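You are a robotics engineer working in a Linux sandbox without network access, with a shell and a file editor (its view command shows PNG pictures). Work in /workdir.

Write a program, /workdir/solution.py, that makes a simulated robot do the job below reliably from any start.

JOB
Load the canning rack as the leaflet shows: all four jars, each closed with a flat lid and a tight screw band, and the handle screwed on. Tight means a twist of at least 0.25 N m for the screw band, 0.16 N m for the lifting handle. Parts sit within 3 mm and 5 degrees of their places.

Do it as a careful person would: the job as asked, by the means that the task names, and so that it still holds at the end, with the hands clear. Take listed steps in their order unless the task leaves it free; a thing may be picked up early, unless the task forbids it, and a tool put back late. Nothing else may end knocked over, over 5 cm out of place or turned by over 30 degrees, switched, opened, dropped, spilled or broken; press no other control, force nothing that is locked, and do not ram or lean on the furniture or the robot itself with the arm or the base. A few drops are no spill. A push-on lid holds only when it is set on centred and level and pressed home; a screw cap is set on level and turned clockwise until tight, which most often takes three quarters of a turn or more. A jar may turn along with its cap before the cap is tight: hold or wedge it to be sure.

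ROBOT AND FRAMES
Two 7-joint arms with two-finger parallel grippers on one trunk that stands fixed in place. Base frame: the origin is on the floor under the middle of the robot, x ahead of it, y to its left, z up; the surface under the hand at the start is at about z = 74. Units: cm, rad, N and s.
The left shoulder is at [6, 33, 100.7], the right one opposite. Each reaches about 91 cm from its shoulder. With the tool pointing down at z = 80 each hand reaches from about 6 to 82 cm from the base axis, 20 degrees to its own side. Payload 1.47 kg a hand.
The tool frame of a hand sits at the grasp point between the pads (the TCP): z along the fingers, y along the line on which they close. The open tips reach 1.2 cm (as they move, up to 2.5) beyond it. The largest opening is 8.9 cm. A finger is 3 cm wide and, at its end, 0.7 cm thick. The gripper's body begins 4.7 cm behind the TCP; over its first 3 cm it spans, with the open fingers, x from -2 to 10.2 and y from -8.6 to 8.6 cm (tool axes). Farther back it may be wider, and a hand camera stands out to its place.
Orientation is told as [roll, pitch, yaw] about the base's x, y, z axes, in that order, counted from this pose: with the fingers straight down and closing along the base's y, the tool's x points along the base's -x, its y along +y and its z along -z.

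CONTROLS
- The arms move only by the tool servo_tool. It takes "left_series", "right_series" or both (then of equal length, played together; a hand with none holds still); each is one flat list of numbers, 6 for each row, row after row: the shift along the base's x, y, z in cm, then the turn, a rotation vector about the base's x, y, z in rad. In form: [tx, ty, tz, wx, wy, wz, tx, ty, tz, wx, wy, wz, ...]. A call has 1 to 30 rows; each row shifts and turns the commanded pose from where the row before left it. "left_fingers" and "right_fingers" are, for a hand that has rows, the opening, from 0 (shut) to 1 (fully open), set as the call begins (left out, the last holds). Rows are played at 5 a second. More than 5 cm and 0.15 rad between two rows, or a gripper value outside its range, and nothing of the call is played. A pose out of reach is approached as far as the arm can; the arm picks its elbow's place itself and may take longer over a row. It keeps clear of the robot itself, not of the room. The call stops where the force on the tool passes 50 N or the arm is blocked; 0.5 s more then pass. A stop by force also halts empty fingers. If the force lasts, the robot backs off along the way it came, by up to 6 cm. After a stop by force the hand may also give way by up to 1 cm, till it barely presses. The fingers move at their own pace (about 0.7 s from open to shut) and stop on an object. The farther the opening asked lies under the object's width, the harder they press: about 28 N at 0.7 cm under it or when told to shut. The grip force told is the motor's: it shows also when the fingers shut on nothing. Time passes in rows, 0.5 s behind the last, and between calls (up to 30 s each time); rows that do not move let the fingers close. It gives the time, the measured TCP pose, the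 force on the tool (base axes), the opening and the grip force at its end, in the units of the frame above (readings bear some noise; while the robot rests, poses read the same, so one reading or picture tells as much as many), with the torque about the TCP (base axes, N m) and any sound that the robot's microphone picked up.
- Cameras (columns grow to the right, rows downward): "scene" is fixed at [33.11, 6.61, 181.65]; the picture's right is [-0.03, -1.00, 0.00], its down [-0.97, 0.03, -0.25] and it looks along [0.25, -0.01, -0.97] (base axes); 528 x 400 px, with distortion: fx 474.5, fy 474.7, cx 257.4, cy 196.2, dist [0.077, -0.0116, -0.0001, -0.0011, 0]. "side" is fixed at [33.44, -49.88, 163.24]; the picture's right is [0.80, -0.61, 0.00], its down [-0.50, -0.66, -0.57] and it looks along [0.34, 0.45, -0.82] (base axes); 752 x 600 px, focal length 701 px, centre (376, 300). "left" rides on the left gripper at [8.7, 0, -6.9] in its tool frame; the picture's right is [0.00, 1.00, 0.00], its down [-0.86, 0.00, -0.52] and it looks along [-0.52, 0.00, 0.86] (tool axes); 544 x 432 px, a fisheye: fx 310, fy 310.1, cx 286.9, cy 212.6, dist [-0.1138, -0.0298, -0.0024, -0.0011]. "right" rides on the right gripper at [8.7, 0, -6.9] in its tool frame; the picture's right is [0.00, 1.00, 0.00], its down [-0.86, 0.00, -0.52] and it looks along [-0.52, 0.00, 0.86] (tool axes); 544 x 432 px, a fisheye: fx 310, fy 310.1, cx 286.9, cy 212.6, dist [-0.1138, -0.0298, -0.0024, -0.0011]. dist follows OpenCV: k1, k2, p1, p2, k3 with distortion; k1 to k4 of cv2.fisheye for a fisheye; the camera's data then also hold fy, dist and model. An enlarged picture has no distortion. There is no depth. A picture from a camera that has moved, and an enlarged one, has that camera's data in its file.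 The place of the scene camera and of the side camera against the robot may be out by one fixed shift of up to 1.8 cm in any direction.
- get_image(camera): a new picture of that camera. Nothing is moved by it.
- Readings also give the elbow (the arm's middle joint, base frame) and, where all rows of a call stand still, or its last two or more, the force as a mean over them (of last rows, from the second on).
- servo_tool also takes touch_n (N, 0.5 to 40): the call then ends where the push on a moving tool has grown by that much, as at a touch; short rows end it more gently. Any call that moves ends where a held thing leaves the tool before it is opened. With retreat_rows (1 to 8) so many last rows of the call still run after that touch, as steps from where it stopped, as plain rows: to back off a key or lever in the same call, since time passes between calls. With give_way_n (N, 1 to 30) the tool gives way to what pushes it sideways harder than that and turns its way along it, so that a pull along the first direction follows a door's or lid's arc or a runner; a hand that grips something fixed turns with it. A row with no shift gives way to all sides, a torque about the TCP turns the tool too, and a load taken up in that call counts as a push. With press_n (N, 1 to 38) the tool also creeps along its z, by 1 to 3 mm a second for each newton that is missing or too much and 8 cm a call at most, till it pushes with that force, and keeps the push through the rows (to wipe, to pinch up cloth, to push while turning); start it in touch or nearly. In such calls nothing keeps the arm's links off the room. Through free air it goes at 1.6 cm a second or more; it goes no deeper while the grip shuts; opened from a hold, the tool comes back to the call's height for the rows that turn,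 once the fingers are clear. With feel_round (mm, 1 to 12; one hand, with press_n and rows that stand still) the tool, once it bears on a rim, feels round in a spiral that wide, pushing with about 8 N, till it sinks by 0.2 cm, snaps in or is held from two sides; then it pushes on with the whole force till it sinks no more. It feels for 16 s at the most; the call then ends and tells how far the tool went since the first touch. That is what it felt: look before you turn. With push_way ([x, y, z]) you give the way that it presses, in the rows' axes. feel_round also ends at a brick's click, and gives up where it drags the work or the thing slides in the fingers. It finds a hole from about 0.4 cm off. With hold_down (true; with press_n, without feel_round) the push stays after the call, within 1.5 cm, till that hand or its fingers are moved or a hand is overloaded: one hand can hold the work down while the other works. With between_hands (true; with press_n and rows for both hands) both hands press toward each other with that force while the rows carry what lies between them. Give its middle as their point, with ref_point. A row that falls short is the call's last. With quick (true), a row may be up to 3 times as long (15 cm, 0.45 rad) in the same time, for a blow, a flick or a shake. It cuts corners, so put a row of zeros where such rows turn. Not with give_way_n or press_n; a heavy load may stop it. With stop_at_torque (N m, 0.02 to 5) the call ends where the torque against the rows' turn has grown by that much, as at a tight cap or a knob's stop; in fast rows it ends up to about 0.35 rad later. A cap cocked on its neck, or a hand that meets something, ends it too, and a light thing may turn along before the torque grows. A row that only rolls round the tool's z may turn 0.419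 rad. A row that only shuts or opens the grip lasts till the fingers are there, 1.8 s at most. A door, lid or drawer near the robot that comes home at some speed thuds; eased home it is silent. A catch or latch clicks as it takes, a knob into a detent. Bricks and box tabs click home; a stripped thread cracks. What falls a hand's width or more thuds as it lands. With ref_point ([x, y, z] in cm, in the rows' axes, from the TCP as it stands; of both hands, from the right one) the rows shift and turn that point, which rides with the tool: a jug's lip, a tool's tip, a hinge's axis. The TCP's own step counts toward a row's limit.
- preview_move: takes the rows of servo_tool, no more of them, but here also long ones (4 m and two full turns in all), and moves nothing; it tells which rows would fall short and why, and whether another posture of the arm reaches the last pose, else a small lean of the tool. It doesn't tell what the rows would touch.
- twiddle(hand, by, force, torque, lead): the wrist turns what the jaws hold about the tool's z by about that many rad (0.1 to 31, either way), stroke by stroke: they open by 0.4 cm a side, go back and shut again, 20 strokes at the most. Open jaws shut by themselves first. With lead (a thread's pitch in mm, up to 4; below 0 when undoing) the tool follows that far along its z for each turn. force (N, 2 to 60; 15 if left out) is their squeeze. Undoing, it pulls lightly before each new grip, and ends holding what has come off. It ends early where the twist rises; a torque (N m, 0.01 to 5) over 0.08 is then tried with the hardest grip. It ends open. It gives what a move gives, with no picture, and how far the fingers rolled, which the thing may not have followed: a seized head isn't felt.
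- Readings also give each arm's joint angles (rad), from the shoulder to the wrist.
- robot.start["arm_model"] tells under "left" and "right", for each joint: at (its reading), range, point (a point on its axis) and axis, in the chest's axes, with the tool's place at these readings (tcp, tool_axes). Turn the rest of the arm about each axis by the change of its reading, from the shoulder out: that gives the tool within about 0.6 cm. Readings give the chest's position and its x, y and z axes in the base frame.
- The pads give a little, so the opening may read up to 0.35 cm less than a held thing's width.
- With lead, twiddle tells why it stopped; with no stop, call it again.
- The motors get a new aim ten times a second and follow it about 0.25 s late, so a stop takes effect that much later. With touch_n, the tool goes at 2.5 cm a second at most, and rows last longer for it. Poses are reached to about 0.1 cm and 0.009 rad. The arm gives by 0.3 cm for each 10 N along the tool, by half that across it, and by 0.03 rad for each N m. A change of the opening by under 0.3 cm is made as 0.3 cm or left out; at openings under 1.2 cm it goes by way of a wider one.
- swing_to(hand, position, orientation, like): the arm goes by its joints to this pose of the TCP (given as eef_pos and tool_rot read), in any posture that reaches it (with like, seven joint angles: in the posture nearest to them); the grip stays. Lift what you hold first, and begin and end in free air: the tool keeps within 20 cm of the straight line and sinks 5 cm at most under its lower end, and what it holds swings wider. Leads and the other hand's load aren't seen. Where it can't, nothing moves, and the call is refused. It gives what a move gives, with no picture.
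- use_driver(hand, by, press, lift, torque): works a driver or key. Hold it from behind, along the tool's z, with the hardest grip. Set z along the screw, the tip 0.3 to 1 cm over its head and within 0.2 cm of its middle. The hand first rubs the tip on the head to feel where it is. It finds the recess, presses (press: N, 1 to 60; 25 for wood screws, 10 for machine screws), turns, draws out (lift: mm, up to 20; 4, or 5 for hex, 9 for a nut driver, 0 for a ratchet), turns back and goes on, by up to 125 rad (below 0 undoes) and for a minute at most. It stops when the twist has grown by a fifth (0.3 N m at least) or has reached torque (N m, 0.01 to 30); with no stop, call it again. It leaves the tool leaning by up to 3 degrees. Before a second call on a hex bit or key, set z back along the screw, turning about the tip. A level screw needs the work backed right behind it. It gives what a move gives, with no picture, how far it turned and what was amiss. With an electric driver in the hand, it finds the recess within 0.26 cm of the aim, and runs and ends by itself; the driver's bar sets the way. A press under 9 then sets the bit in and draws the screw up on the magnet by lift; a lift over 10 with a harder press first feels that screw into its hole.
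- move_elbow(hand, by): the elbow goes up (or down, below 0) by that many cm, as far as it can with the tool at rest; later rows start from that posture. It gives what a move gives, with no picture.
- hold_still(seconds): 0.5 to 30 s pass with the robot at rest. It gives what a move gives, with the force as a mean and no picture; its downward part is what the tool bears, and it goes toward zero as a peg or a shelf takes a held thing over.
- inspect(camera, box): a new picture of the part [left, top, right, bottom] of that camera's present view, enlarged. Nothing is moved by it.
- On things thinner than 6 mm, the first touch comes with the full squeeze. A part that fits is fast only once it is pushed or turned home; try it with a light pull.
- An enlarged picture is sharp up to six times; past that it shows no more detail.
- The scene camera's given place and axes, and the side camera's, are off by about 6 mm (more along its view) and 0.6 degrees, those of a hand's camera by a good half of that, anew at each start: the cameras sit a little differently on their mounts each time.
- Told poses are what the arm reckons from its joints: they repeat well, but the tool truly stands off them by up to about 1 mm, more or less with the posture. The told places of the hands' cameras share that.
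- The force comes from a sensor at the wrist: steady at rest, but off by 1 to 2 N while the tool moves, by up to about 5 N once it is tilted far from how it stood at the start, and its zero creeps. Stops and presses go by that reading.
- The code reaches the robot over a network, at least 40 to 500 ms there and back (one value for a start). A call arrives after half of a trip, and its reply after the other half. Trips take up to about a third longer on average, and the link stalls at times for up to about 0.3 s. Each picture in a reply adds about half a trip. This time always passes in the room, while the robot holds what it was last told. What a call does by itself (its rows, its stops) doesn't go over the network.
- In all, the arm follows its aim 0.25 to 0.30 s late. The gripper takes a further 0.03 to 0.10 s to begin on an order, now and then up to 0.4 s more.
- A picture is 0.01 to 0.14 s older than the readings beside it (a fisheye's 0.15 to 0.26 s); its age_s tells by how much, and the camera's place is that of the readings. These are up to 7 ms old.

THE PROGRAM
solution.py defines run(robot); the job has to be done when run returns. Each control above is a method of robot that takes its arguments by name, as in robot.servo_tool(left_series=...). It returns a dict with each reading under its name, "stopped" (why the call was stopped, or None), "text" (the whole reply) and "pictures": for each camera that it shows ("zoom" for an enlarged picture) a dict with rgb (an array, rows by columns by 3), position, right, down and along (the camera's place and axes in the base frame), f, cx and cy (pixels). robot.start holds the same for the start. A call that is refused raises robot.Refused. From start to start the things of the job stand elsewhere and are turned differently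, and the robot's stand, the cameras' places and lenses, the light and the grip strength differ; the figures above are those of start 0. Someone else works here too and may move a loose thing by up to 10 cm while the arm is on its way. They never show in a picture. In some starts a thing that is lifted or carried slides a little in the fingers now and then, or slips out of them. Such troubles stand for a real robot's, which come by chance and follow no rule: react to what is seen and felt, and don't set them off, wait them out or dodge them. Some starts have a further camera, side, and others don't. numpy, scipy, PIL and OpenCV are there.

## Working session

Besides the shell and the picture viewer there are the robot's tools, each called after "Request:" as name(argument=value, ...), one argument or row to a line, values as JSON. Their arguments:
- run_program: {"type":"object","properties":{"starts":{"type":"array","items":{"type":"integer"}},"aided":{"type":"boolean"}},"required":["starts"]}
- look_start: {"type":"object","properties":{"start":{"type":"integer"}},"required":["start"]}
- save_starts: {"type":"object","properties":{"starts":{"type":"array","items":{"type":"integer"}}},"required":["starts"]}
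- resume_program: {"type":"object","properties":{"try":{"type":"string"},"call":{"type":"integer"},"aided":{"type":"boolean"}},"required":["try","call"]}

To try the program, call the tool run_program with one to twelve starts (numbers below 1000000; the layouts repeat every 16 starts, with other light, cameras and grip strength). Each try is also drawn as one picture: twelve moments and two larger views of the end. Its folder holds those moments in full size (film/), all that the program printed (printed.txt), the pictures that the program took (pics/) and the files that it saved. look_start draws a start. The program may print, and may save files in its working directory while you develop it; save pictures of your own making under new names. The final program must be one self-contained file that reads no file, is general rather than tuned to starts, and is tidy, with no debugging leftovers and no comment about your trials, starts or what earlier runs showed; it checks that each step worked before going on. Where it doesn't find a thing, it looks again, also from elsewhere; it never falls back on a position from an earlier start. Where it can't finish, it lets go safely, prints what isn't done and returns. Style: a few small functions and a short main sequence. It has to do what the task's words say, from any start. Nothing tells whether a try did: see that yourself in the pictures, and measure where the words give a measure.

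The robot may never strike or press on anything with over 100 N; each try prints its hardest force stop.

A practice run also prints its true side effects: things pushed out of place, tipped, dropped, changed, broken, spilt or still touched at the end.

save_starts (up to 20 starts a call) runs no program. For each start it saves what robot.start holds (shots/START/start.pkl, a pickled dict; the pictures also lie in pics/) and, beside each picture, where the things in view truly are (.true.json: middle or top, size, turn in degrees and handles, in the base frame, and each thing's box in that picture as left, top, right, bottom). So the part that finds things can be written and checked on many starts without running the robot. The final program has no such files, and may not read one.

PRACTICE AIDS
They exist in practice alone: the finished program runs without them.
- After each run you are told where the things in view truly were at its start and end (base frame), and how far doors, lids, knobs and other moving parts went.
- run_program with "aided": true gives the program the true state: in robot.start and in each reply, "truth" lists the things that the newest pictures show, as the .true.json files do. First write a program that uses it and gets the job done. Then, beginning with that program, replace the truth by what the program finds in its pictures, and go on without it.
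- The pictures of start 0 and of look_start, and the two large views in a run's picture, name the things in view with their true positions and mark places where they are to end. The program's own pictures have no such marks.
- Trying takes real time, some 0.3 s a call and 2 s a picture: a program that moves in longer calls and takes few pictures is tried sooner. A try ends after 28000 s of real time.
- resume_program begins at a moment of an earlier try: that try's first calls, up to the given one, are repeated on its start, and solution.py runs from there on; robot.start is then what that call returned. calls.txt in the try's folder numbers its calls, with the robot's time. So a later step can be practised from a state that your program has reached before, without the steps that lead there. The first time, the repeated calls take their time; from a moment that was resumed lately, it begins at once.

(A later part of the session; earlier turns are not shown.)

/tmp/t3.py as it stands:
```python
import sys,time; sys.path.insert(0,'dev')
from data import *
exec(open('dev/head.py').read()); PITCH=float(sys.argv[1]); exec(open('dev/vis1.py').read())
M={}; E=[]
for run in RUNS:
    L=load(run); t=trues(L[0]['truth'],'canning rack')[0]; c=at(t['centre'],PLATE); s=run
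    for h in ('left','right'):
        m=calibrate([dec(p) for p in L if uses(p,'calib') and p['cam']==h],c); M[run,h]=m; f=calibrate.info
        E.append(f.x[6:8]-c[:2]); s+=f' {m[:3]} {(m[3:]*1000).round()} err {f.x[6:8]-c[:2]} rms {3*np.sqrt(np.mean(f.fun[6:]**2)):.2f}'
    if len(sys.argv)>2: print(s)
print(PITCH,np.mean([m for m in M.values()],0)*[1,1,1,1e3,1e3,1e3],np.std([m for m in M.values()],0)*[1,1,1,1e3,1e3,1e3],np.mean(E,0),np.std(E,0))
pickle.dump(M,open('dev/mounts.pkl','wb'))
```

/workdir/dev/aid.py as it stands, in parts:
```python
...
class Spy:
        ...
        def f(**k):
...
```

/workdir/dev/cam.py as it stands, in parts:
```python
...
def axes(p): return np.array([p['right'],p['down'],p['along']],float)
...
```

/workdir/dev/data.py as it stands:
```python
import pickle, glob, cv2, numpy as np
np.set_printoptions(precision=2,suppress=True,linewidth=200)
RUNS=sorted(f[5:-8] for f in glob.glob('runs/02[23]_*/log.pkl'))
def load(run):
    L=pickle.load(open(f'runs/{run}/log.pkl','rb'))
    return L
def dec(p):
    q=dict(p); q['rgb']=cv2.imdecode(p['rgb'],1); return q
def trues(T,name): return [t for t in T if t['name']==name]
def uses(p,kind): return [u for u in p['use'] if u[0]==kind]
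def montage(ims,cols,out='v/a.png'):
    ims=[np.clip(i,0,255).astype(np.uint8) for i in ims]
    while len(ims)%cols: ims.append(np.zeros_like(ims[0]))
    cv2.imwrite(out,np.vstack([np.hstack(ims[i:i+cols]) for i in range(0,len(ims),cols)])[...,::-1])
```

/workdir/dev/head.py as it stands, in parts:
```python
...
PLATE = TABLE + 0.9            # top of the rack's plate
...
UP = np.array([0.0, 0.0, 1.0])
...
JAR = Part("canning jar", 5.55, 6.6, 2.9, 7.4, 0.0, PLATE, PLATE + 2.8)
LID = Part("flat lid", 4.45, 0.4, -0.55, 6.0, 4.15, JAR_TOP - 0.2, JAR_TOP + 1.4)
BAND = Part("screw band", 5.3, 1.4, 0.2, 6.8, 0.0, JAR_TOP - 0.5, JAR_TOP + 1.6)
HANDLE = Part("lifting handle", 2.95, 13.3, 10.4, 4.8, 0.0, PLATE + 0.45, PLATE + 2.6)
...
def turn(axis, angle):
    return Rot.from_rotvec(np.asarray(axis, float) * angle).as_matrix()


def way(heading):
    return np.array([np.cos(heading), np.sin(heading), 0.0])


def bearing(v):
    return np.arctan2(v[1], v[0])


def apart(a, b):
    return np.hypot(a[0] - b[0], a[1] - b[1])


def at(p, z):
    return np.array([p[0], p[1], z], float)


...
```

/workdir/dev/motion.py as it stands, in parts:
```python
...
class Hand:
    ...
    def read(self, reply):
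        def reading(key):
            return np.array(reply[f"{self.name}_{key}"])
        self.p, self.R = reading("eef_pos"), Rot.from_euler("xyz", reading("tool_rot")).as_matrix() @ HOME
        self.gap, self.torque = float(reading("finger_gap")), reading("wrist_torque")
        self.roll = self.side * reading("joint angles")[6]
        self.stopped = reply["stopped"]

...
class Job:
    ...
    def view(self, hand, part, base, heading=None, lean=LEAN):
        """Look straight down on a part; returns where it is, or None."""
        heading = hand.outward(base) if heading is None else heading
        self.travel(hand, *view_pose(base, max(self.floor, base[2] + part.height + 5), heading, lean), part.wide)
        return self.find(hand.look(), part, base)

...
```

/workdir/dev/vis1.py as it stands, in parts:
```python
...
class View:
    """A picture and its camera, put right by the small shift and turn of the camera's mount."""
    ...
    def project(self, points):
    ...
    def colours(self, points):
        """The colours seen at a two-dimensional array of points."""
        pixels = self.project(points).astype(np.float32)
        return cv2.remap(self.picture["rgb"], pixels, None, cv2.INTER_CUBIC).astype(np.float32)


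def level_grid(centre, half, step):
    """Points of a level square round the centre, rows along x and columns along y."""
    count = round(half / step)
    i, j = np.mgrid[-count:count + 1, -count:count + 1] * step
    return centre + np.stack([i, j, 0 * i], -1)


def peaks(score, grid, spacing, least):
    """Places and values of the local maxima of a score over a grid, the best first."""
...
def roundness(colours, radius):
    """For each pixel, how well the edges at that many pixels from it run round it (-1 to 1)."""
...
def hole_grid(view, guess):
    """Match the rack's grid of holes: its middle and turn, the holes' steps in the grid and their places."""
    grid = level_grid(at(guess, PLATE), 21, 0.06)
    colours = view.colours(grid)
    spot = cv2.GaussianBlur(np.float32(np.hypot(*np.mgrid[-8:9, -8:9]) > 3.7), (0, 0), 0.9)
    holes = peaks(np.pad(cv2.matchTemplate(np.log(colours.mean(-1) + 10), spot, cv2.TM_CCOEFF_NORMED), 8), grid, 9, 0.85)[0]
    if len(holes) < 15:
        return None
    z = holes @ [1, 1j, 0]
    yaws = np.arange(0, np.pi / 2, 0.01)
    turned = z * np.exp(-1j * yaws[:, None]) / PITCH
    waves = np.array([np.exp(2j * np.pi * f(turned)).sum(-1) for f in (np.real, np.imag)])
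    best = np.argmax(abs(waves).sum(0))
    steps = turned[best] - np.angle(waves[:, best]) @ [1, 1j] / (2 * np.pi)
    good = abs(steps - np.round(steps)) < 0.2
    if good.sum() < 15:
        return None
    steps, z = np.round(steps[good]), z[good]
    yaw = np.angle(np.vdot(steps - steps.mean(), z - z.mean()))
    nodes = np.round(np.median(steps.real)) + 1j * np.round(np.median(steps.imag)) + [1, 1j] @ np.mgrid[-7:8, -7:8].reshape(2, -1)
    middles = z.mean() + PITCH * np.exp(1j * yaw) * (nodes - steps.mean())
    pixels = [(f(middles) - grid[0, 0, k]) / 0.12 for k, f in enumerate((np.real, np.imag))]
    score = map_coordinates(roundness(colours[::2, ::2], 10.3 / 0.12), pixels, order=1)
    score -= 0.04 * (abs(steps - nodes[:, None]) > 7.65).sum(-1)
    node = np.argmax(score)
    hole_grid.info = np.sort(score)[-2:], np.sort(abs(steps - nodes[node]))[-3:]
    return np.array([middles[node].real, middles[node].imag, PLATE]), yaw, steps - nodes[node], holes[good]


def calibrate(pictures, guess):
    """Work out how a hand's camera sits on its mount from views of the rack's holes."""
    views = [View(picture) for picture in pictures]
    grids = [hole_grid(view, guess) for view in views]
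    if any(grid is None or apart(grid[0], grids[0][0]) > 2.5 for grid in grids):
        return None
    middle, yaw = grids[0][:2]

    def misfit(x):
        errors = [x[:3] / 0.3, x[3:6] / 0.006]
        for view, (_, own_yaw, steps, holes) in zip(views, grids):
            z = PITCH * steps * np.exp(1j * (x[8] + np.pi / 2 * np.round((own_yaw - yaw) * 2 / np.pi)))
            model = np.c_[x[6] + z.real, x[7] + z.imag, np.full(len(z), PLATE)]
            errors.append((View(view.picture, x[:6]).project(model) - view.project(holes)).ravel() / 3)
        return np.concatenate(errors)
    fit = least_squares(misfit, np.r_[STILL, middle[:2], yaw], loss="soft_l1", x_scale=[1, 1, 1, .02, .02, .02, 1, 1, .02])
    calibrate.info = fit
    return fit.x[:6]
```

```bash
cd /workdir; python - <<'E'
s=open('dev/vis1.py').read()
s=s[:s.index('def calibrate')]+'''def calibrate(pictures, guess):
    """Work out how a hand's camera sits on its mount from views of the rack's holes."""
    grids = [hole_grid(View(picture), guess) for picture in pictures]
    if any(grid is None or apart(grid[0], grids[0][0]) > 2.5 for grid in grids):
        return None
    middle, yaw = grids[0][:2]
    # unknowns: the rack's place and turn, the mount, and the arm's own small error in each picture
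    spread = np.r_[9, 9, 1, 0.25, 0.25, 0.4, [0.004] * 3, ([0.05] * 3 + [0.0015] * 3) * len(pictures)]

    def misfit(x):
        errors, x = [x], x * spread
        for picture, (_, own_yaw, steps, holes), sag in zip(pictures, grids, x[9:].reshape(-1, 6)):
            z = PITCH * steps * np.exp(1j * (yaw + x[2] + np.pi / 2 * np.round((own_yaw - yaw) * 2 / np.pi)))
            model = middle + np.c_[x[0] + z.real, x[1] + z.imag, 0 * z.real]
            errors.append(np.arcsinh((View(picture, x[3:9] + sag).project(model) - View(picture).project(holes)).ravel() / 0.3))
        return np.concatenate(errors)
    calibrate.info = fit = least_squares(misfit, 0 * spread); fit.rack = middle[:2] + fit.x[:2] * 9
    return (fit.x * spread)[3:9]
'''
open('dev/vis1.py','w').write(s)
s=open('/tmp/t3.py').read().replace('f.x[6:8]','f.rack').replace('3*np.sqrt(np.mean(f.fun[6:]**2)):.2f}','.3*np.sqrt(np.mean(f.fun[27:]**2)):.2f} {abs(f.x[9:]).max():.1f}')
open('/tmp/t3.py','w').write(s)
E
time python /tmp/t3.py 1.245 v
```

```text
022_start1 [ 0.67  0.1  -0.38] [-1.  5. -1.] err [-0.   -0.14] rms 0.12 0.8 [-0.13 -0.27 -0.61] [ 3. -1. -0.] err [-0.01  0.08] rms 0.08 0.7
022_start10 [-0.01 -0.01 -0.75] [  3. -11.  -1.] err [ 0.17 -0.03] rms 0.09 0.7 [-0.02  0.12 -0.12] [ 2. -2. -0.] err [0.08 0.14] rms 0.09 0.7
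022_start4 [ 0.1  -0.22  0.74] [ 3.  2. -0.] err [ 0.12 -0.01] rms 0.10 0.7 [ 0.06 -0.05  0.06] [-4.  0.  0.] err [0.09 0.09] rms 0.10 0.9
022_start6 [-0.51 -0.07  0.59] [-7.  1.  1.] err [0.17 0.05] rms 0.08 1.4 [0.16 0.07 0.25] [ 0. -0.  0.] err [0.14 0.17] rms 0.09 1.2
023_start16 [-0.2  -0.27  0.01] [ 1. -2.  0.] err [-0.07 -0.08] rms 0.08 0.9 [-0.06  0.06  0.44] [6. 1. 0.] err [-0.11 -0.08] rms 0.09 1.3
023_start18 [-0.18  0.16  0.67] [-5. -3. -0.] err [-0.04 -0.09] rms 0.11 0.5 [ 0.14  0.09 -0.3 ] [ 5. -3. -0.] err [-0.05 -0.01] rms 0.11 0.5
023_start19 [ 0.11  0.28 -0.42] [-1.  2.  0.] err [0.15 0.05] rms 0.10 0.8 [ 0.07  0.07 -0.41] [-6.  1. -0.] err [ 0.03 -0.01] rms 0.09 0.9
023_start21 [ 0.1   0.08 -0.18] [ 4. -1.  0.] err [-0.05  0.02] rms 0.09 1.0 [-0.47 -0.15  0.22] [-4.  2.  1.] err [0.04 0.03] rms 0.09 0.7
023_start23 [-0.09 -0.01  0.12] [ 3. -5. -0.] err [-0.03 -0.16] rms 0.12 0.7 [0.02 0.24 0.09] [ 7.  1. -1.] err [-0.03 -0.18] rms 0.09 1.2
023_start24 [0.22 0.1  0.41] [-3. -3. -1.] err [ 0.03 -0.07] rms 0.08 1.5 [ 0.11  0.32 -0.37] [-1.  4.  1.] err [-0.01 -0.12] rms 0.09 1.1
023_start25 [0.06 0.25 0.43] [-2.  6.  0.] err [-0.1  -0.21] rms 0.10 1.7 [ 0.12 -0.1   0.17] [-3.  2.  0.] err [ 0.04 -0.11] rms 0.11 1.2
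023_start27 [ 0.6  -0.18 -0.  ] [ 2.  5. -0.] err [0.17 0.03] rms 0.10 0.9 [-0.06  0.24 -0.26] [ 1. -4. -0.] err [ 0.16 -0.08] rms 0.12 0.4
023_start28 [0.48 0.05 0.06] [-0. -2. -1.] err [0.08 0.04] rms 0.12 0.3 [ 0.28  0.1  -0.49] [ 0.  2. -0.] err [0.05 0.08] rms 0.11 0.4
023_start29 [-0.15 -0.06 -0.04] [ 5.  0. -0.] err [-0.05 -0.13] rms 0.10 1.2 [-0.01 -0.24  0.76] [ 2. -4. -0.] err [-0.03  0.  ] rms 0.08 1.3
023_start30 [ 0.08 -0.25  0.29] [-1.  1. -0.] err [0.11 0.02] rms 0.09 0.6 [-0.1   0.06  0.29] [0. 7. 1.] err [0.08 0.09] rms 0.11 0.6
023_start31 [ 0.   -0.16 -0.34] [2. 6. 1.] err [-0.02  0.04] rms 0.10 1.1 [ 0.23  0.1  -0.36] [-6. -3.  0.] err [0.02 0.01] rms 0.11 2.1
1.245 [ 0.05  0.01  0.02  0.14  0.06 -0.07] [0.24 0.17 0.4  3.57 3.77 0.44] [ 0.04 -0.02] [0.08 0.09]
real	0m13.367s
user	0m18.821s
sys	0m0.822s
```

```bash
cd /workdir; cat >> dev/data.py <<'E'
try: M=pickle.load(open('dev/mounts.pkl','rb'))
except Exception: M={}
E
cat > /tmp/t4.py <<'E'
import sys,time; sys.path.insert(0,'dev')
from data import *
exec(open('dev/head.py').read()); PITCH=1.245; exec(open('dev/vis1.py').read())
acc={}; cnt=np.zeros((21,21))
def add(k,im): acc.setdefault(k,[]).append(im)
P={p.name:p for p in (JAR,LID,BAND,HANDLE)}
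prof=[]
for run in RUNS:
    L=load(run)
    for i,p in enumerate(L):
        if uses(p,'calib'):
            v=View(dec(p),M[run,p['cam']]); d=hole_grid(v,trues(p['truth'],'canning rack')[0]['centre'])
            for s in d[2]:
                if abs(s)<10: cnt[int(s.real)+10,int(s.imag)+10]+=1
            a=np.linspace(0,2*np.pi,180)[:,None]; r=np.arange(9.8,10.9,.05)
            c=np.sqrt(v.colours(d[0]+np.stack([r*np.cos(a),r*np.sin(a),0*r*a],-1)).mean(-1).clip(0)); prof.append(np.median(abs(np.diff(c,axis=1)),0))
print(np.c_[r[:-1]+.025,np.mean(prof,0)].T); print(cnt[2:-2,2:-2].astype(int))
E
python /tmp/t4.py
```

```text
[[ 9.83  9.88  9.93  9.98 10.03 10.08 10.13 10.18 10.23 10.28 10.33 10.38 10.43 10.48 10.53 10.58 10.63 10.68 10.73 10.78 10.83]
 [ 0.06  0.06  0.09  0.16  0.23  0.25  0.24  0.26  0.23  0.16  0.1   0.07  0.06  0.06  0.06  0.06  0.06  0.06  0.06  0.06  0.06]]
[[ 0  0  0  0  0  0  0  0  0  0  0  0  0  0  0  0  0]
 [ 0  0  0  0  0  0 87 93 92 89 82  0  0  0  0  0  0]
 [ 0  0  0  0 27  0 29 92 94 86 31  0  6  0  0  0  0]
 [ 0  0  0 28 93 65  7 62 91 66 18 92 94  6  0  0  0]
 [ 0  0  9 94 94 90 37 22 93 27 69 96 96 90  7  0  0]
 [ 0  0  0 94 93 85 29 37 91 44 40 95 94 78  0  0  0]
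 [ 0 76  7 15 52 33  0 91 93 77  0 50 71 24 20 84  0]
 [ 0 91 84 60 29 43 86 95 92 90 84 54 29 61 90 89  0]
 [ 0 91 92 94 94 95 96 94  0 92 96 96 95 96 96 92  0]
 [ 0 89 91 48 32 34 95 96 95 92 88 38 27 83 94 90  0]
 [ 0 81 19  9 36  6  0 93 96 84  0 17 37  5 42 89  0]
 [ 0  0  0 93 96 83 10 39 94 37 30 92 96 76  0  0  0]
 [ 0  0 11 93 94 96 36 34 94 34 50 96 96 91 46  0  0]
 [ 0  0  0 69 93 88 15 72 96 55 18 95 93 17  0  0  0]
 [ 0  0  0  0 13  0 12 94 96 84  8  0 12  0  0  0  0]
 [ 0  0  0  0  0  0 88 94 93 93 74  0  0  0  0  0  0]
 [ 0  0  0  0  0  0  0  0  0  0  0  0  0  0  0  0  0]]
```

```bash
cd /workdir; sed -i 's|10.3 / 0.12|10.15 / 0.12|; s|score -= 0.04 \* (abs(steps - nodes\[:, None\]) > 7.65).sum(-1)|score -= 0.05 * (abs(abs(steps - nodes[:, None]) - 4) > 3.4).sum(-1)|' dev/vis1.py
cat > /tmp/t1.py <<'E'
import sys,time; sys.path.insert(0,'dev')
from data import *
exec(open('dev/head.py').read()); PITCH=1.245; exec(open('dev/vis1.py').read())
rng=np.random.default_rng(0); R={}
for run in RUNS:
    L=load(run)
    for i,p in enumerate(L):
        if p['cam']=='scene': continue
        T=trues(p['truth'],'canning rack'); 
        if not T or apart(T[0]['centre'],p['position'])>16 or uses(p,'survey'): continue
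        t=T[0]; c=at(t['centre'],PLATE); v=View(dec(p),M[run,p['cam']])
        d=hole_grid(v,c+rng.uniform(-7,7,3)); tag=' '.join(u[0]+(u[1][-4:] if u[0] in('held','find') else '') for u in p['use'] if u[0]!='rack')
        if d is None: R.setdefault(tag,[]).append([np.nan]*5); continue
        sc=hole_grid.info[0]; R.setdefault(tag,[]).append([sc[1],sc[1]-sc[0],apart(d[0],c),(np.degrees(d[1])-t['yaw']+45)%90-45,len(d[2])])
for k,r in R.items():
    r=np.array(r); ok=r[:,2]<.5; wrong=r[:,2]>=.5
    print(k,len(r),'none',np.isnan(r[:,0]).sum(),'wrong',wrong.sum(),'their margins',np.sort(r[wrong,1])[-4:],'ok: margin pct5/20',np.percentile(r[ok,1],[5,20]),'err max %.2f'%r[ok,2].max(),'n',np.percentile(r[ok,4],[0,50]))
E
python /tmp/t1.py | cut -c1-330
```

```text
calib 96 none 0 wrong 0 their margins [] ok: margin pct5/20 [0.39 0.54] err max 0.29 n [ 66. 118.]
held jar 70 none 1 wrong 8 their margins [0.04 0.05 0.05 0.08] ok: margin pct5/20 [0.07 0.12] err max 0.25 n [19. 64.]
find jar 65 none 0 wrong 0 their margins [] ok: margin pct5/20 [0.23 0.32] err max 0.24 n [41. 76.]
find jar held lid 65 none 0 wrong 0 their margins [] ok: margin pct5/20 [0.08 0.16] err max 0.41 n [31. 58.]
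find lid 64 none 0 wrong 0 their margins [] ok: margin pct5/20 [0.18 0.28] err max 0.33 n [39. 66.]
find lid heldband 64 none 0 wrong 2 their margins [0.   0.05] ok: margin pct5/20 [0.06 0.19] err max 0.25 n [24. 55.]
findband 455 none 0 wrong 1 their margins [0.01] ok: margin pct5/20 [0.17 0.28] err max 0.43 n [31. 62.]
heldndle 12 none 0 wrong 0 their margins [] ok: margin pct5/20 [0.03 0.06] err max 0.21 n [37. 40.]
findndle 124 none 0 wrong 0 their margins [] ok: margin pct5/20 [0.37 0.41] err max 0.36 n [53. 58.]
```

```bash
cd /workdir; cat > /tmp/t5.py <<'E'
import sys,time; sys.path.insert(0,'dev')
from data import *
exec(open('dev/head.py').read()); PITCH=1.245; exec(open('dev/vis1.py').read())
P={p.name:p for p in (JAR,LID,BAND,HANDLE)}
S={}
for run in RUNS:
    L=load(run)
    for i,p in enumerate(L):
        for u in p['use']:
            if u[0] not in('find','held'): continue
            part=P[u[1]]; c=[t for t in trues(p['truth'],u[1])]
            if not c: continue
            t=min(c,key=lambda t:np.linalg.norm(np.array(t['centre'])-UP*part.height/2-u[2]))
            if t['tilt']>10: continue
            base=np.array(t['centre'])-UP*part.height/2; r=trues(p['truth'],'canning rack')
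            kind='held' if u[0]=='held' else ('rack' if r and apart(r[0]['centre'],base)<8 else 'loose')
            S.setdefault((u[1],kind),[]).append(dict(run=run,i=i,pic=p,mount=M[run,p['cam']],base=base,guess=u[2],tilt=t['tilt']))
rng=np.random.default_rng(0)
for k in S:
    if len(S[k])>140: S[k]=[S[k][i] for i in np.sort(rng.choice(len(S[k]),140,replace=False))]
pickle.dump(S,open('/tmp/S.pkl','wb')); print({k:len(v) for k,v in S.items()})
E
python /tmp/t5.py; cat > /tmp/t6.py <<'E'
import sys,time; sys.path.insert(0,'dev')
from data import *
exec(open('dev/head.py').read()); PITCH=1.245; exec(open('dev/vis1.py').read())
P={p.name:p for p in (JAR,LID,BAND,HANDLE)}; S=pickle.load(open('/tmp/S.pkl','rb')); ims=[]
for name in sys.argv[1:]:
  part=[p for p in P.values() if name in p.name][0]
  for kind in ('loose','rack','held'):
    s=S[part.name,kind]
    for e in [s[int(i)] for i in np.linspace(0,len(s)-1,7)]:
        v=View(dec(e['pic']),e['mount']); c=e['base']+UP*part.height; g=level_grid(0*c,3.6,.032); R=turn(UP,bearing(-v.axes[1]))
        ims.append(v.colours(c+g@R.T)[::-1,::-1])
montage(ims,7)
E
python /tmp/t6.py jar lid
```

```text
{('canning jar', 'loose'): 65, ('canning jar', 'held'): 70, ('canning jar', 'rack'): 129, ('flat lid', 'loose'): 64, ('flat lid', 'held'): 65, ('flat lid', 'rack'): 128, ('screw band', 'loose'): 66, ('screw band', 'held'): 64, ('screw band', 'rack'): 140, ('lifting handle', 'loose'): 24, ('lifting handle', 'held'): 12, ('lifting handle', 'rack'): 124}
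```

View /workdir/v/a.png

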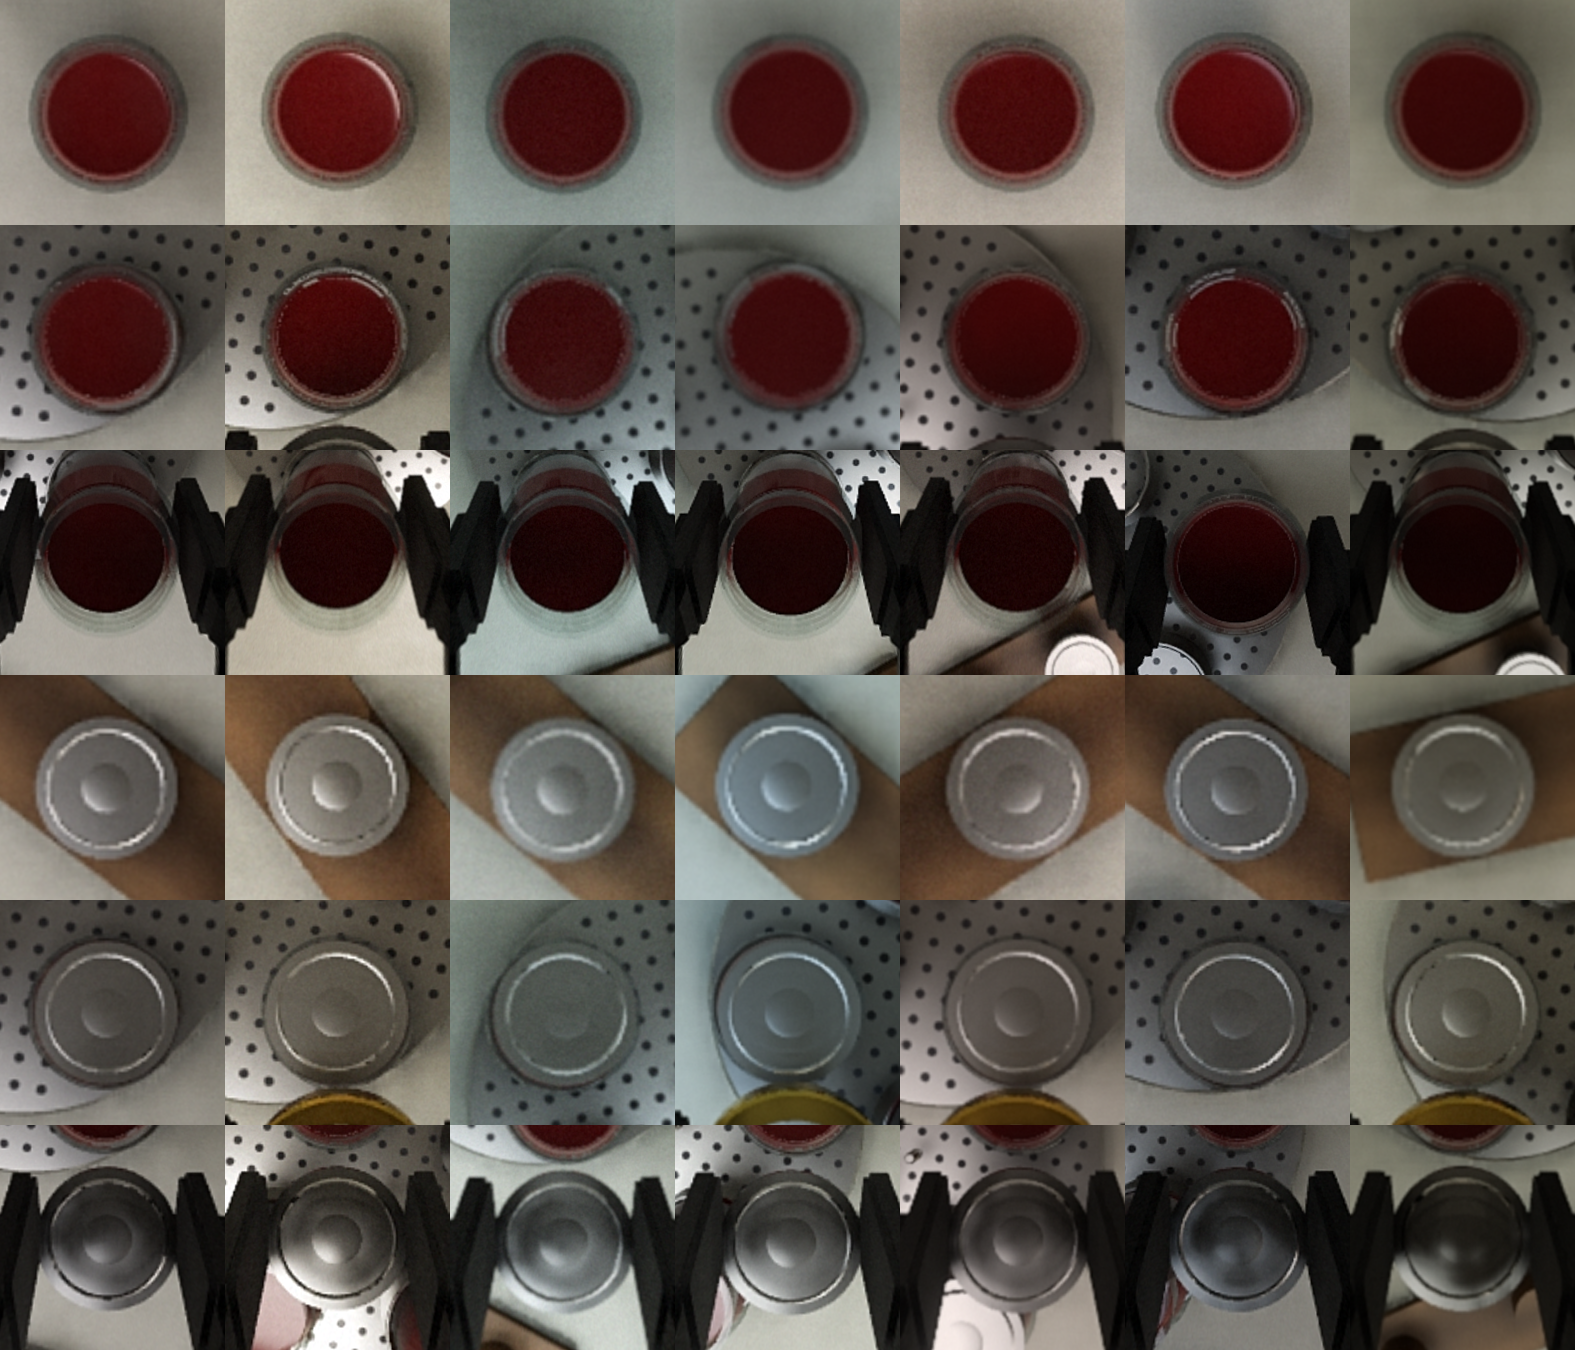

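```bash
cd /workdir; python /tmp/t6.py band handle
```

```text
(no output)
```

View /workdir/v/a.png

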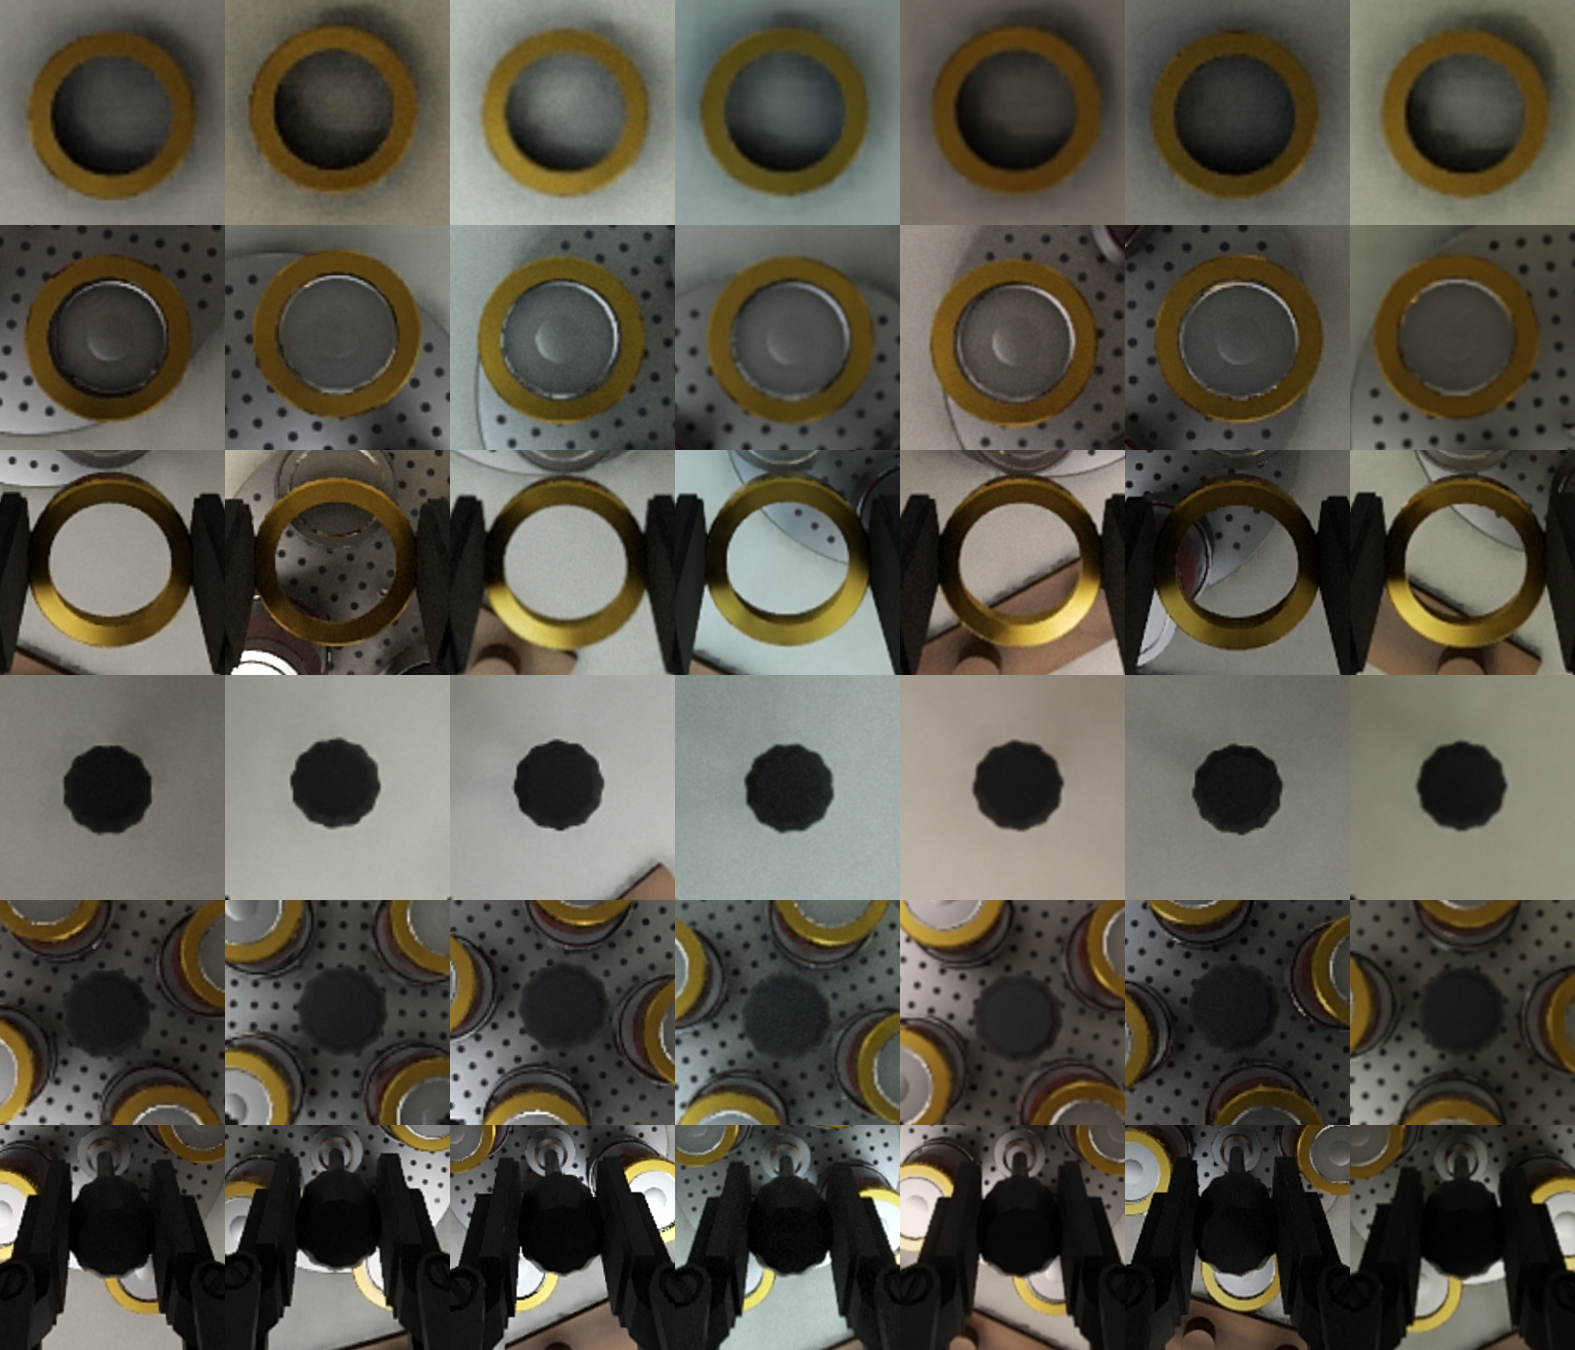

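```bash
cd /workdir; cat > /tmp/t7.py <<'E'
import sys,time; sys.path.insert(0,'dev')
from data import *
exec(open('dev/head.py').read()); PITCH=1.245; exec(open('dev/vis1.py').read())
from scipy.optimize import minimize
from PIL import Image, ImageDraw
P={p.name:p for p in (JAR,LID,BAND,HANDLE)}; S=pickle.load(open('/tmp/S.pkl','rb'))
r=np.arange(.3,3.2,.02); a=np.linspace(0,2*np.pi,120,endpoint=False)[:,None]
off=np.stack([r*np.cos(a),r*np.sin(a),0*r*a],-1); ims=[]
for (name,kind),s in S.items():
    part=P[name]; G=[]; C=[]
    for e in s[::max(1,len(s)//16)]:
        v=View(dec(e['pic']),e['mount']); c=e['base']+UP*part.height; o=off@turn(UP,bearing(-v.axes[1])).T
        def grad(x):
            im=cv2.GaussianBlur(np.sqrt(v.colours(c+[*x,0]+o).clip(0)),(0,0),1.5,sigmaY=.3); return np.linalg.norm(np.gradient(im,axis=1),axis=-1),im
        f=lambda x: -np.var(np.sqrt(grad(x)[0][:,r<(1.8 if part is HANDLE else 3)]).mean(0))
        x=minimize(f,[0,0],method='Nelder-Mead',options=dict(initial_simplex=[[0,0],[.08,0],[0,.08]],xatol=.003,fatol=1)).x if kind!='held' else [0,0]
        g,im=grad(x); G.append(g); C.append(im**2)
    g=np.median(np.concatenate(G),0); k=np.nonzero((g==maximum_filter(g,9))&(g>.15*g.max()))[0]
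    print(name,kind,[(round(r[i],2),round(float(g[i]),2)) for i in k].__repr__().replace('np.float64',''))
E
python /tmp/t7.py
```

```text
canning jar loose [((1.94), 0.79), ((2.26), 0.25), ((2.52), 0.44)]
canning jar held [((0.48), 0.09), ((0.58), 0.09), ((0.78), 0.09), ((0.9), 0.09), ((1.12), 0.09), ((1.66), 0.16), ((1.94), 0.25), ((2.32), 0.24), ((3.12), 0.12)]
canning jar rack [((1.86), 0.72), ((2.3), 0.34), ((2.48), 0.34)]
flat lid loose [((0.8), 0.21), ((1.8), 0.55), ((1.96), 0.49), ((2.3), 0.6)]
flat lid held [((0.5), 0.08), ((0.72), 0.1), ((1.9), 0.48), ((2.26), 0.21), ((2.82), 0.07), ((2.94), 0.07)]
flat lid rack [((1.8), 0.67), ((1.94), 0.67), ((2.3), 0.4), ((2.44), 0.31)]
screw band loose [((1.3), 0.1), ((1.94), 0.42), ((2.66), 0.46)]
screw band held [((1.88), 0.53), ((2.68), 0.53)]
screw band rack [((1.76), 0.44), ((1.92), 0.67), ((2.66), 0.51)]
lifting handle loose [((1.4), 1.51)]
lifting handle held [((0.36), 0.08), ((0.54), 0.08), ((1.22), 0.3), ((1.64), 0.09), ((1.96), 0.12), ((2.66), 0.14), ((2.94), 0.17)]
lifting handle rack [((1.08), 0.11), ((1.4), 0.38), ((2.08), 0.18), ((2.76), 0.26)]
```

```bash
cd /workdir; cat > /tmp/t8.py <<'E'
import sys,time; sys.path.insert(0,'dev')
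from data import *
exec(open('dev/head.py').read()); PITCH=1.245; exec(open('dev/vis1.py').read())
ims=[]
for run in RUNS:
    L=load(run); p=L[0]; v=View(dec(p)); g=level_grid(np.array([62,0,75.]),60,.3)[80:320]
    ims.append(v.colours(g)[::-1,::-1])
montage(ims,4)
E
python /tmp/t8.py
```

```text
(no output)
```

View /workdir/v/a.png

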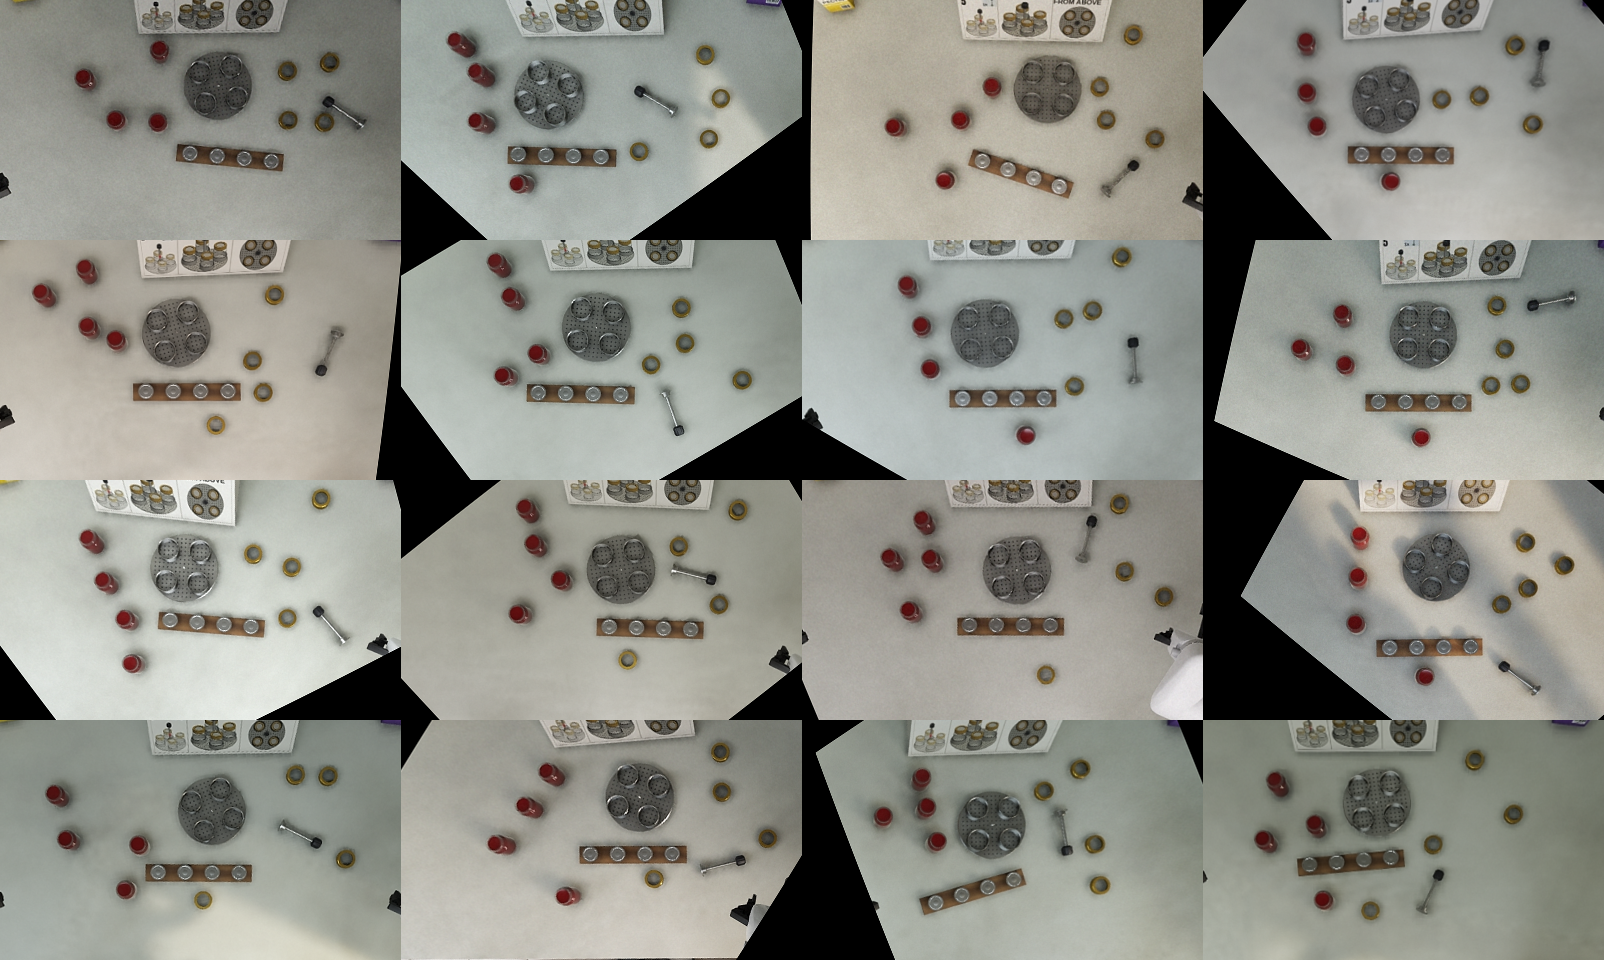

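```bash
cd /workdir; python - <<'E'
s=open('dev/vis1.py').read()
s=s.replace('''        """The colours seen at a two-dimensional array of points."""
        pixels = self.project(points).astype(np.float32)
        return cv2.remap(self.picture["rgb"], pixels, None, cv2.INTER_CUBIC).astype(np.float32)
''','''        """The colours seen at a two-dimensional array of points, scaled so that the table is a middle grey."""
        rgb = self.picture["rgb"]
        sample = rgb[::8, ::8].reshape(-1, 3)
        grey = np.median(sample[sample.min(-1) > 0.5 * np.percentile(sample, 70)], axis=0)
        return np.float32(cv2.remap(rgb, np.float32(self.project(points)), None, cv2.INTER_CUBIC) * (128 / grey))
''')
open('dev/vis1.py','w').write(s)
E
cat > /tmp/t9.py <<'E'
import sys,time; sys.path.insert(0,'dev')
from data import *
exec(open('dev/head.py').read()); PITCH=1.245; exec(open('dev/vis1.py').read())
P={p.name:p for p in (JAR,LID,BAND,HANDLE)}; S=pickle.load(open('/tmp/S.pkl','rb'))
a=np.linspace(0,2*np.pi,40,endpoint=False)[:,None]
def ring(r0,r1): r=np.linspace(r0,r1,4); return np.stack([r*np.cos(a),r*np.sin(a),0*r*a],-1)
def feats(c):
    R,G,B=np.moveaxis(c,-1,0); return np.median(np.stack([(R-G)/(R+10),(G-B)/(G+10),(R-B)/(R+10),c.mean(-1)/100],-1).reshape(-1,4),0)
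def rep(k,F): F=np.array(F); print(k,'min',F.min(0),'med',np.median(F,0),'max',F.max(0))
for (name,kind),s in S.items():
    part=P[name]; o=ring(2.1,2.5) if part is BAND else ring(.3,1.2 if part is HANDLE else 1.6); F=[]; W=[]
    for e in s[::2]:
        v=View(dec(e['pic']),e['mount']); F.append(feats(v.colours(e['base']+UP*part.height+o)))
        if part is LID and kind=='loose':
            c=v.colours(e['base']+ring(2.5,2.9)); f=(c[...,0]-c[...,2])/(c[...,0]+10); W.append(feats(c[f>np.percentile(f,70)]))
    rep((name,kind),F)
    if W: rep('wood',W)
E
python /tmp/t9.py
```

```text
('canning jar', 'loose') min [ 0.68 -0.09  0.67  0.2 ] med [ 0.71 -0.04  0.7   0.25] max [ 0.8  -0.    0.78  0.37]
('canning jar', 'held') min [ 0.55 -0.06  0.55  0.09] med [ 0.6  -0.02  0.6   0.11] max [0.77 0.03 0.78 0.27]
('canning jar', 'rack') min [ 0.65 -0.1   0.64  0.15] med [ 0.7  -0.04  0.69  0.22] max [0.79 0.02 0.78 0.38]
('flat lid', 'loose') min [-0.02 -0.04 -0.06  0.66] med [ 0.01 -0.02 -0.01  0.75] max [0.02 0.   0.02 0.9 ]
wood min [0.21 0.2  0.37 0.29] med [0.24 0.22 0.4  0.42] max [0.32 0.29 0.51 0.62]
('flat lid', 'held') min [-0.04 -0.07 -0.08  0.25] med [ 0.   -0.02 -0.02  0.44] max [0.04 0.04 0.08 0.8 ]
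('flat lid', 'rack') min [-0.03 -0.02 -0.05  0.43] med [0.01 0.01 0.02 0.67] max [0.14 0.3  0.4  0.86]
('screw band', 'loose') min [0.18 0.55 0.63 0.4 ] med [0.22 0.58 0.68 0.6 ] max [0.25 0.63 0.72 0.67]
('screw band', 'held') min [0.18 0.49 0.58 0.21] med [0.21 0.54 0.63 0.38] max [0.23 0.59 0.67 0.57]
('screw band', 'rack') min [0.18 0.55 0.64 0.46] med [0.22 0.59 0.68 0.54] max [0.25 0.62 0.71 0.64]
('lifting handle', 'loose') min [-0.02 -0.08 -0.1   0.18] med [-0.   -0.05 -0.05  0.22] max [ 0.02 -0.01  0.02  0.26]
('lifting handle', 'held') min [-0.03 -0.06 -0.09  0.04] med [ 0.01 -0.01  0.02  0.11] max [0.07 0.04 0.08 0.2 ]
('lifting handle', 'rack') min [-0.05 -0.1  -0.15  0.16] med [ 0.   -0.07 -0.07  0.26] max [ 0.02 -0.03 -0.02  0.32]
```

```bash
cd /workdir; cat > dev/vis2.py <<'E'


def tint(colours, part):
    """Where a picture has the colour of that kind of part."""
    red, green, blue = np.moveaxis(colours, -1, 0)
    if part is JAR:
        return red - green > 0.38 * (red + 10)
    if part is BAND:
        return (green - blue > 0.34 * (green + 10)) & (red > green)
    if part is LID:
        return (red - blue < 0.2 * (red + 10)) & (green > 15)
    return (colours.max(-1) < 45) & (red - blue < 10)


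def spots(view, part, centre, half, step=0.1):
    """Undersides of the upright parts of one kind that rest at the centre's height, the clearest first."""
    grid = level_grid(centre + part.height * UP, half + 3, step)
    colours = view.colours(grid)
    inner, outer = FACES[part]
    distance = np.linalg.norm(level_grid(np.zeros(3), outer, step), axis=-1)
    face = np.float32((distance >= inner) & (distance <= outer))
    share = cv2.filter2D(np.float32(tint(colours, part)), -1, face / face.sum(), borderType=cv2.BORDER_CONSTANT)
    score = np.mean([roundness(colours, radius / step) for radius in RINGS[part]], axis=0) + np.minimum(share, 0.85) - 0.85
    places, values = peaks(score, grid, round(4 / step), -1)
    return places - part.height * UP, values


def fit_circles(view, circles, base, slack=0.0):
    """Refine a part's place by its circles (radius, height, half toward (1) or away from (-1) the camera, or whole)."""
    facing = bearing(view.position - base)
    rims = np.array([[*way(angle + facing), *(radius * way(angle + facing) + height * UP)] for radius, height, half in circles
                     for angle in np.arange(0, 2 * np.pi, 0.1 / radius) if half * np.cos(angle) >= 0])
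    normals, offsets, place = rims[:, :3], rims[:, 3:], np.array(base, float)
    for width in (0.16, 0.12, 0.1, 0.08, 0.08, 0.08, 0.08, 0.08):
        span = np.linspace(-2.5, 2.5, 21) * width
        profiles = np.sqrt(view.colours(place + offsets[:, None] + span[:, None] * normals[:, None]))
        energy = (np.gradient(profiles, span, axis=1) ** 2).sum(-1) * np.exp(-(span / width) ** 2 / 2)
        weight = np.sqrt(energy.mean(1) / (energy.mean(1) + 10))
        rays = place + offsets - view.position
        effect = np.c_[normals[:, :2], -(rays * normals).sum(1) / rays[:, 2]]
        stiff = 0.3 / (slack + 1e-6)
        place += np.linalg.lstsq(np.r_[effect * weight[:, None], [stiff * UP]],
                                 np.r_[1.3 * weight * (energy @ span) / (energy.sum(1) + 1e-6), stiff * (base[2] - place[2])], rcond=None)[0]
    return place
E
cat > dev/pre.py <<'E'
import sys,time; sys.path.insert(0,'dev')
from data import *
exec(open('dev/head.py').read()); PITCH=1.245
FACES={JAR:(0,1.6),LID:(1.0,2.2),BAND:(2.05,2.55),HANDLE:(0,1.2)}
RINGS={JAR:(1.9,),LID:(1.87,2.28),BAND:(1.92,2.66),HANDLE:(1.4,)}
exec(open('dev/vis1.py').read()); exec(open('dev/vis2.py').read())
P={p.name:p for p in (JAR,LID,BAND,HANDLE)}
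E
cat > /tmp/t10.py <<'E'
exec(open('dev/pre.py').read()); S=pickle.load(open('/tmp/S.pkl','rb')); rng=np.random.default_rng(0)
for (name,kind),s in S.items():
    if kind=='held': continue
    part=P[name]; R=[]; t0=time.time()
    for e in s:
        v=View(dec(e['pic']),e['mount']); pl,val=spots(v,part,at(e['guess'],e['base'][2]),12)
        d=np.linalg.norm((pl-e['base'])[:,:2],axis=1); k=np.argmin(d)
        others=np.array([t['centre'] for t in trues(e['pic']['truth'],name)])
        false=[val[i] for i in range(len(pl)) if np.linalg.norm((others-pl[i])[:,:2],axis=1).min()>1.5 and apart(pl[i],e['guess'])<12]
        f=fit_circles(v,[(r,part.height,0) for r in RINGS[part]],pl[k])
        R.append([val[k],max(false+[-1]),*(pl[k]-e['base'])[:2],*(f-e['base'])[:2],apart(f,pl[k])])
    R=np.array(R); print(name,kind,'true',np.percentile(R[:,0],[0,5,50]),'false',np.percentile(R[:,1],[50,95,100]),'sd coarse',R[:,2:4].std(0),'fine',R[:,4:6].mean(0),R[:,4:6].std(0),'diff',np.percentile(R[:,6],[50,95,100]),'%.2f'%((time.time()-t0)/len(s)))
E
python /tmp/t10.py
```

```text
canning jar loose true [0.9  0.95 0.98] false [-0.28  0.12  0.41] sd coarse [0.1  0.09] fine [-0.   -0.03] [0.09 0.09] diff [0.01 0.2  0.21] 0.06
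canning jar rack true [0.92 0.94 0.96] false [-0.07  0.38  0.46] sd coarse [0.09 0.1 ] fine [-0.01 -0.02] [0.08 0.09] diff [0.06 0.11 0.15] 0.06
flat lid loose true [0.69 0.72 0.78] false [0.26 0.47 0.52] sd coarse [0.11 0.09] fine [ 0.03 -0.01] [0.09 0.08] diff [0.13 0.22 0.26] 0.07
flat lid rack true [0.25 0.6  0.73] false [0.42 0.58 0.74] sd coarse [0.32 0.3 ] fine [-0.08 -0.04] [0.29 0.24] diff [0.2  0.27 0.33] 0.08
screw band loose true [0.94 0.95 0.96] false [-0.6  -0.28 -0.23] sd coarse [0.08 0.11] fine [0.02 0.01] [0.08 0.11] diff [0.02 0.04 0.05] 0.08
screw band rack true [0.9  0.91 0.93] false [-0.32 -0.23  0.2 ] sd coarse [0.09 0.11] fine [-0.    0.01] [0.09 0.11] diff [0.03 0.06 0.08] 0.08
lifting handle loose true [0.95 0.96 0.96] false [0.23 0.46 0.52] sd coarse [0.07 0.09] fine [ 0.01 -0.  ] [0.07 0.09] diff [0.02 0.03 0.04] 0.05
lifting handle rack true [0.59 0.64 0.72] false [0.26 0.49 0.53] sd coarse [0.1  0.08] fine [0.02 0.04] [0.1  0.08] diff [0.08 0.11 0.13] 0.06
```

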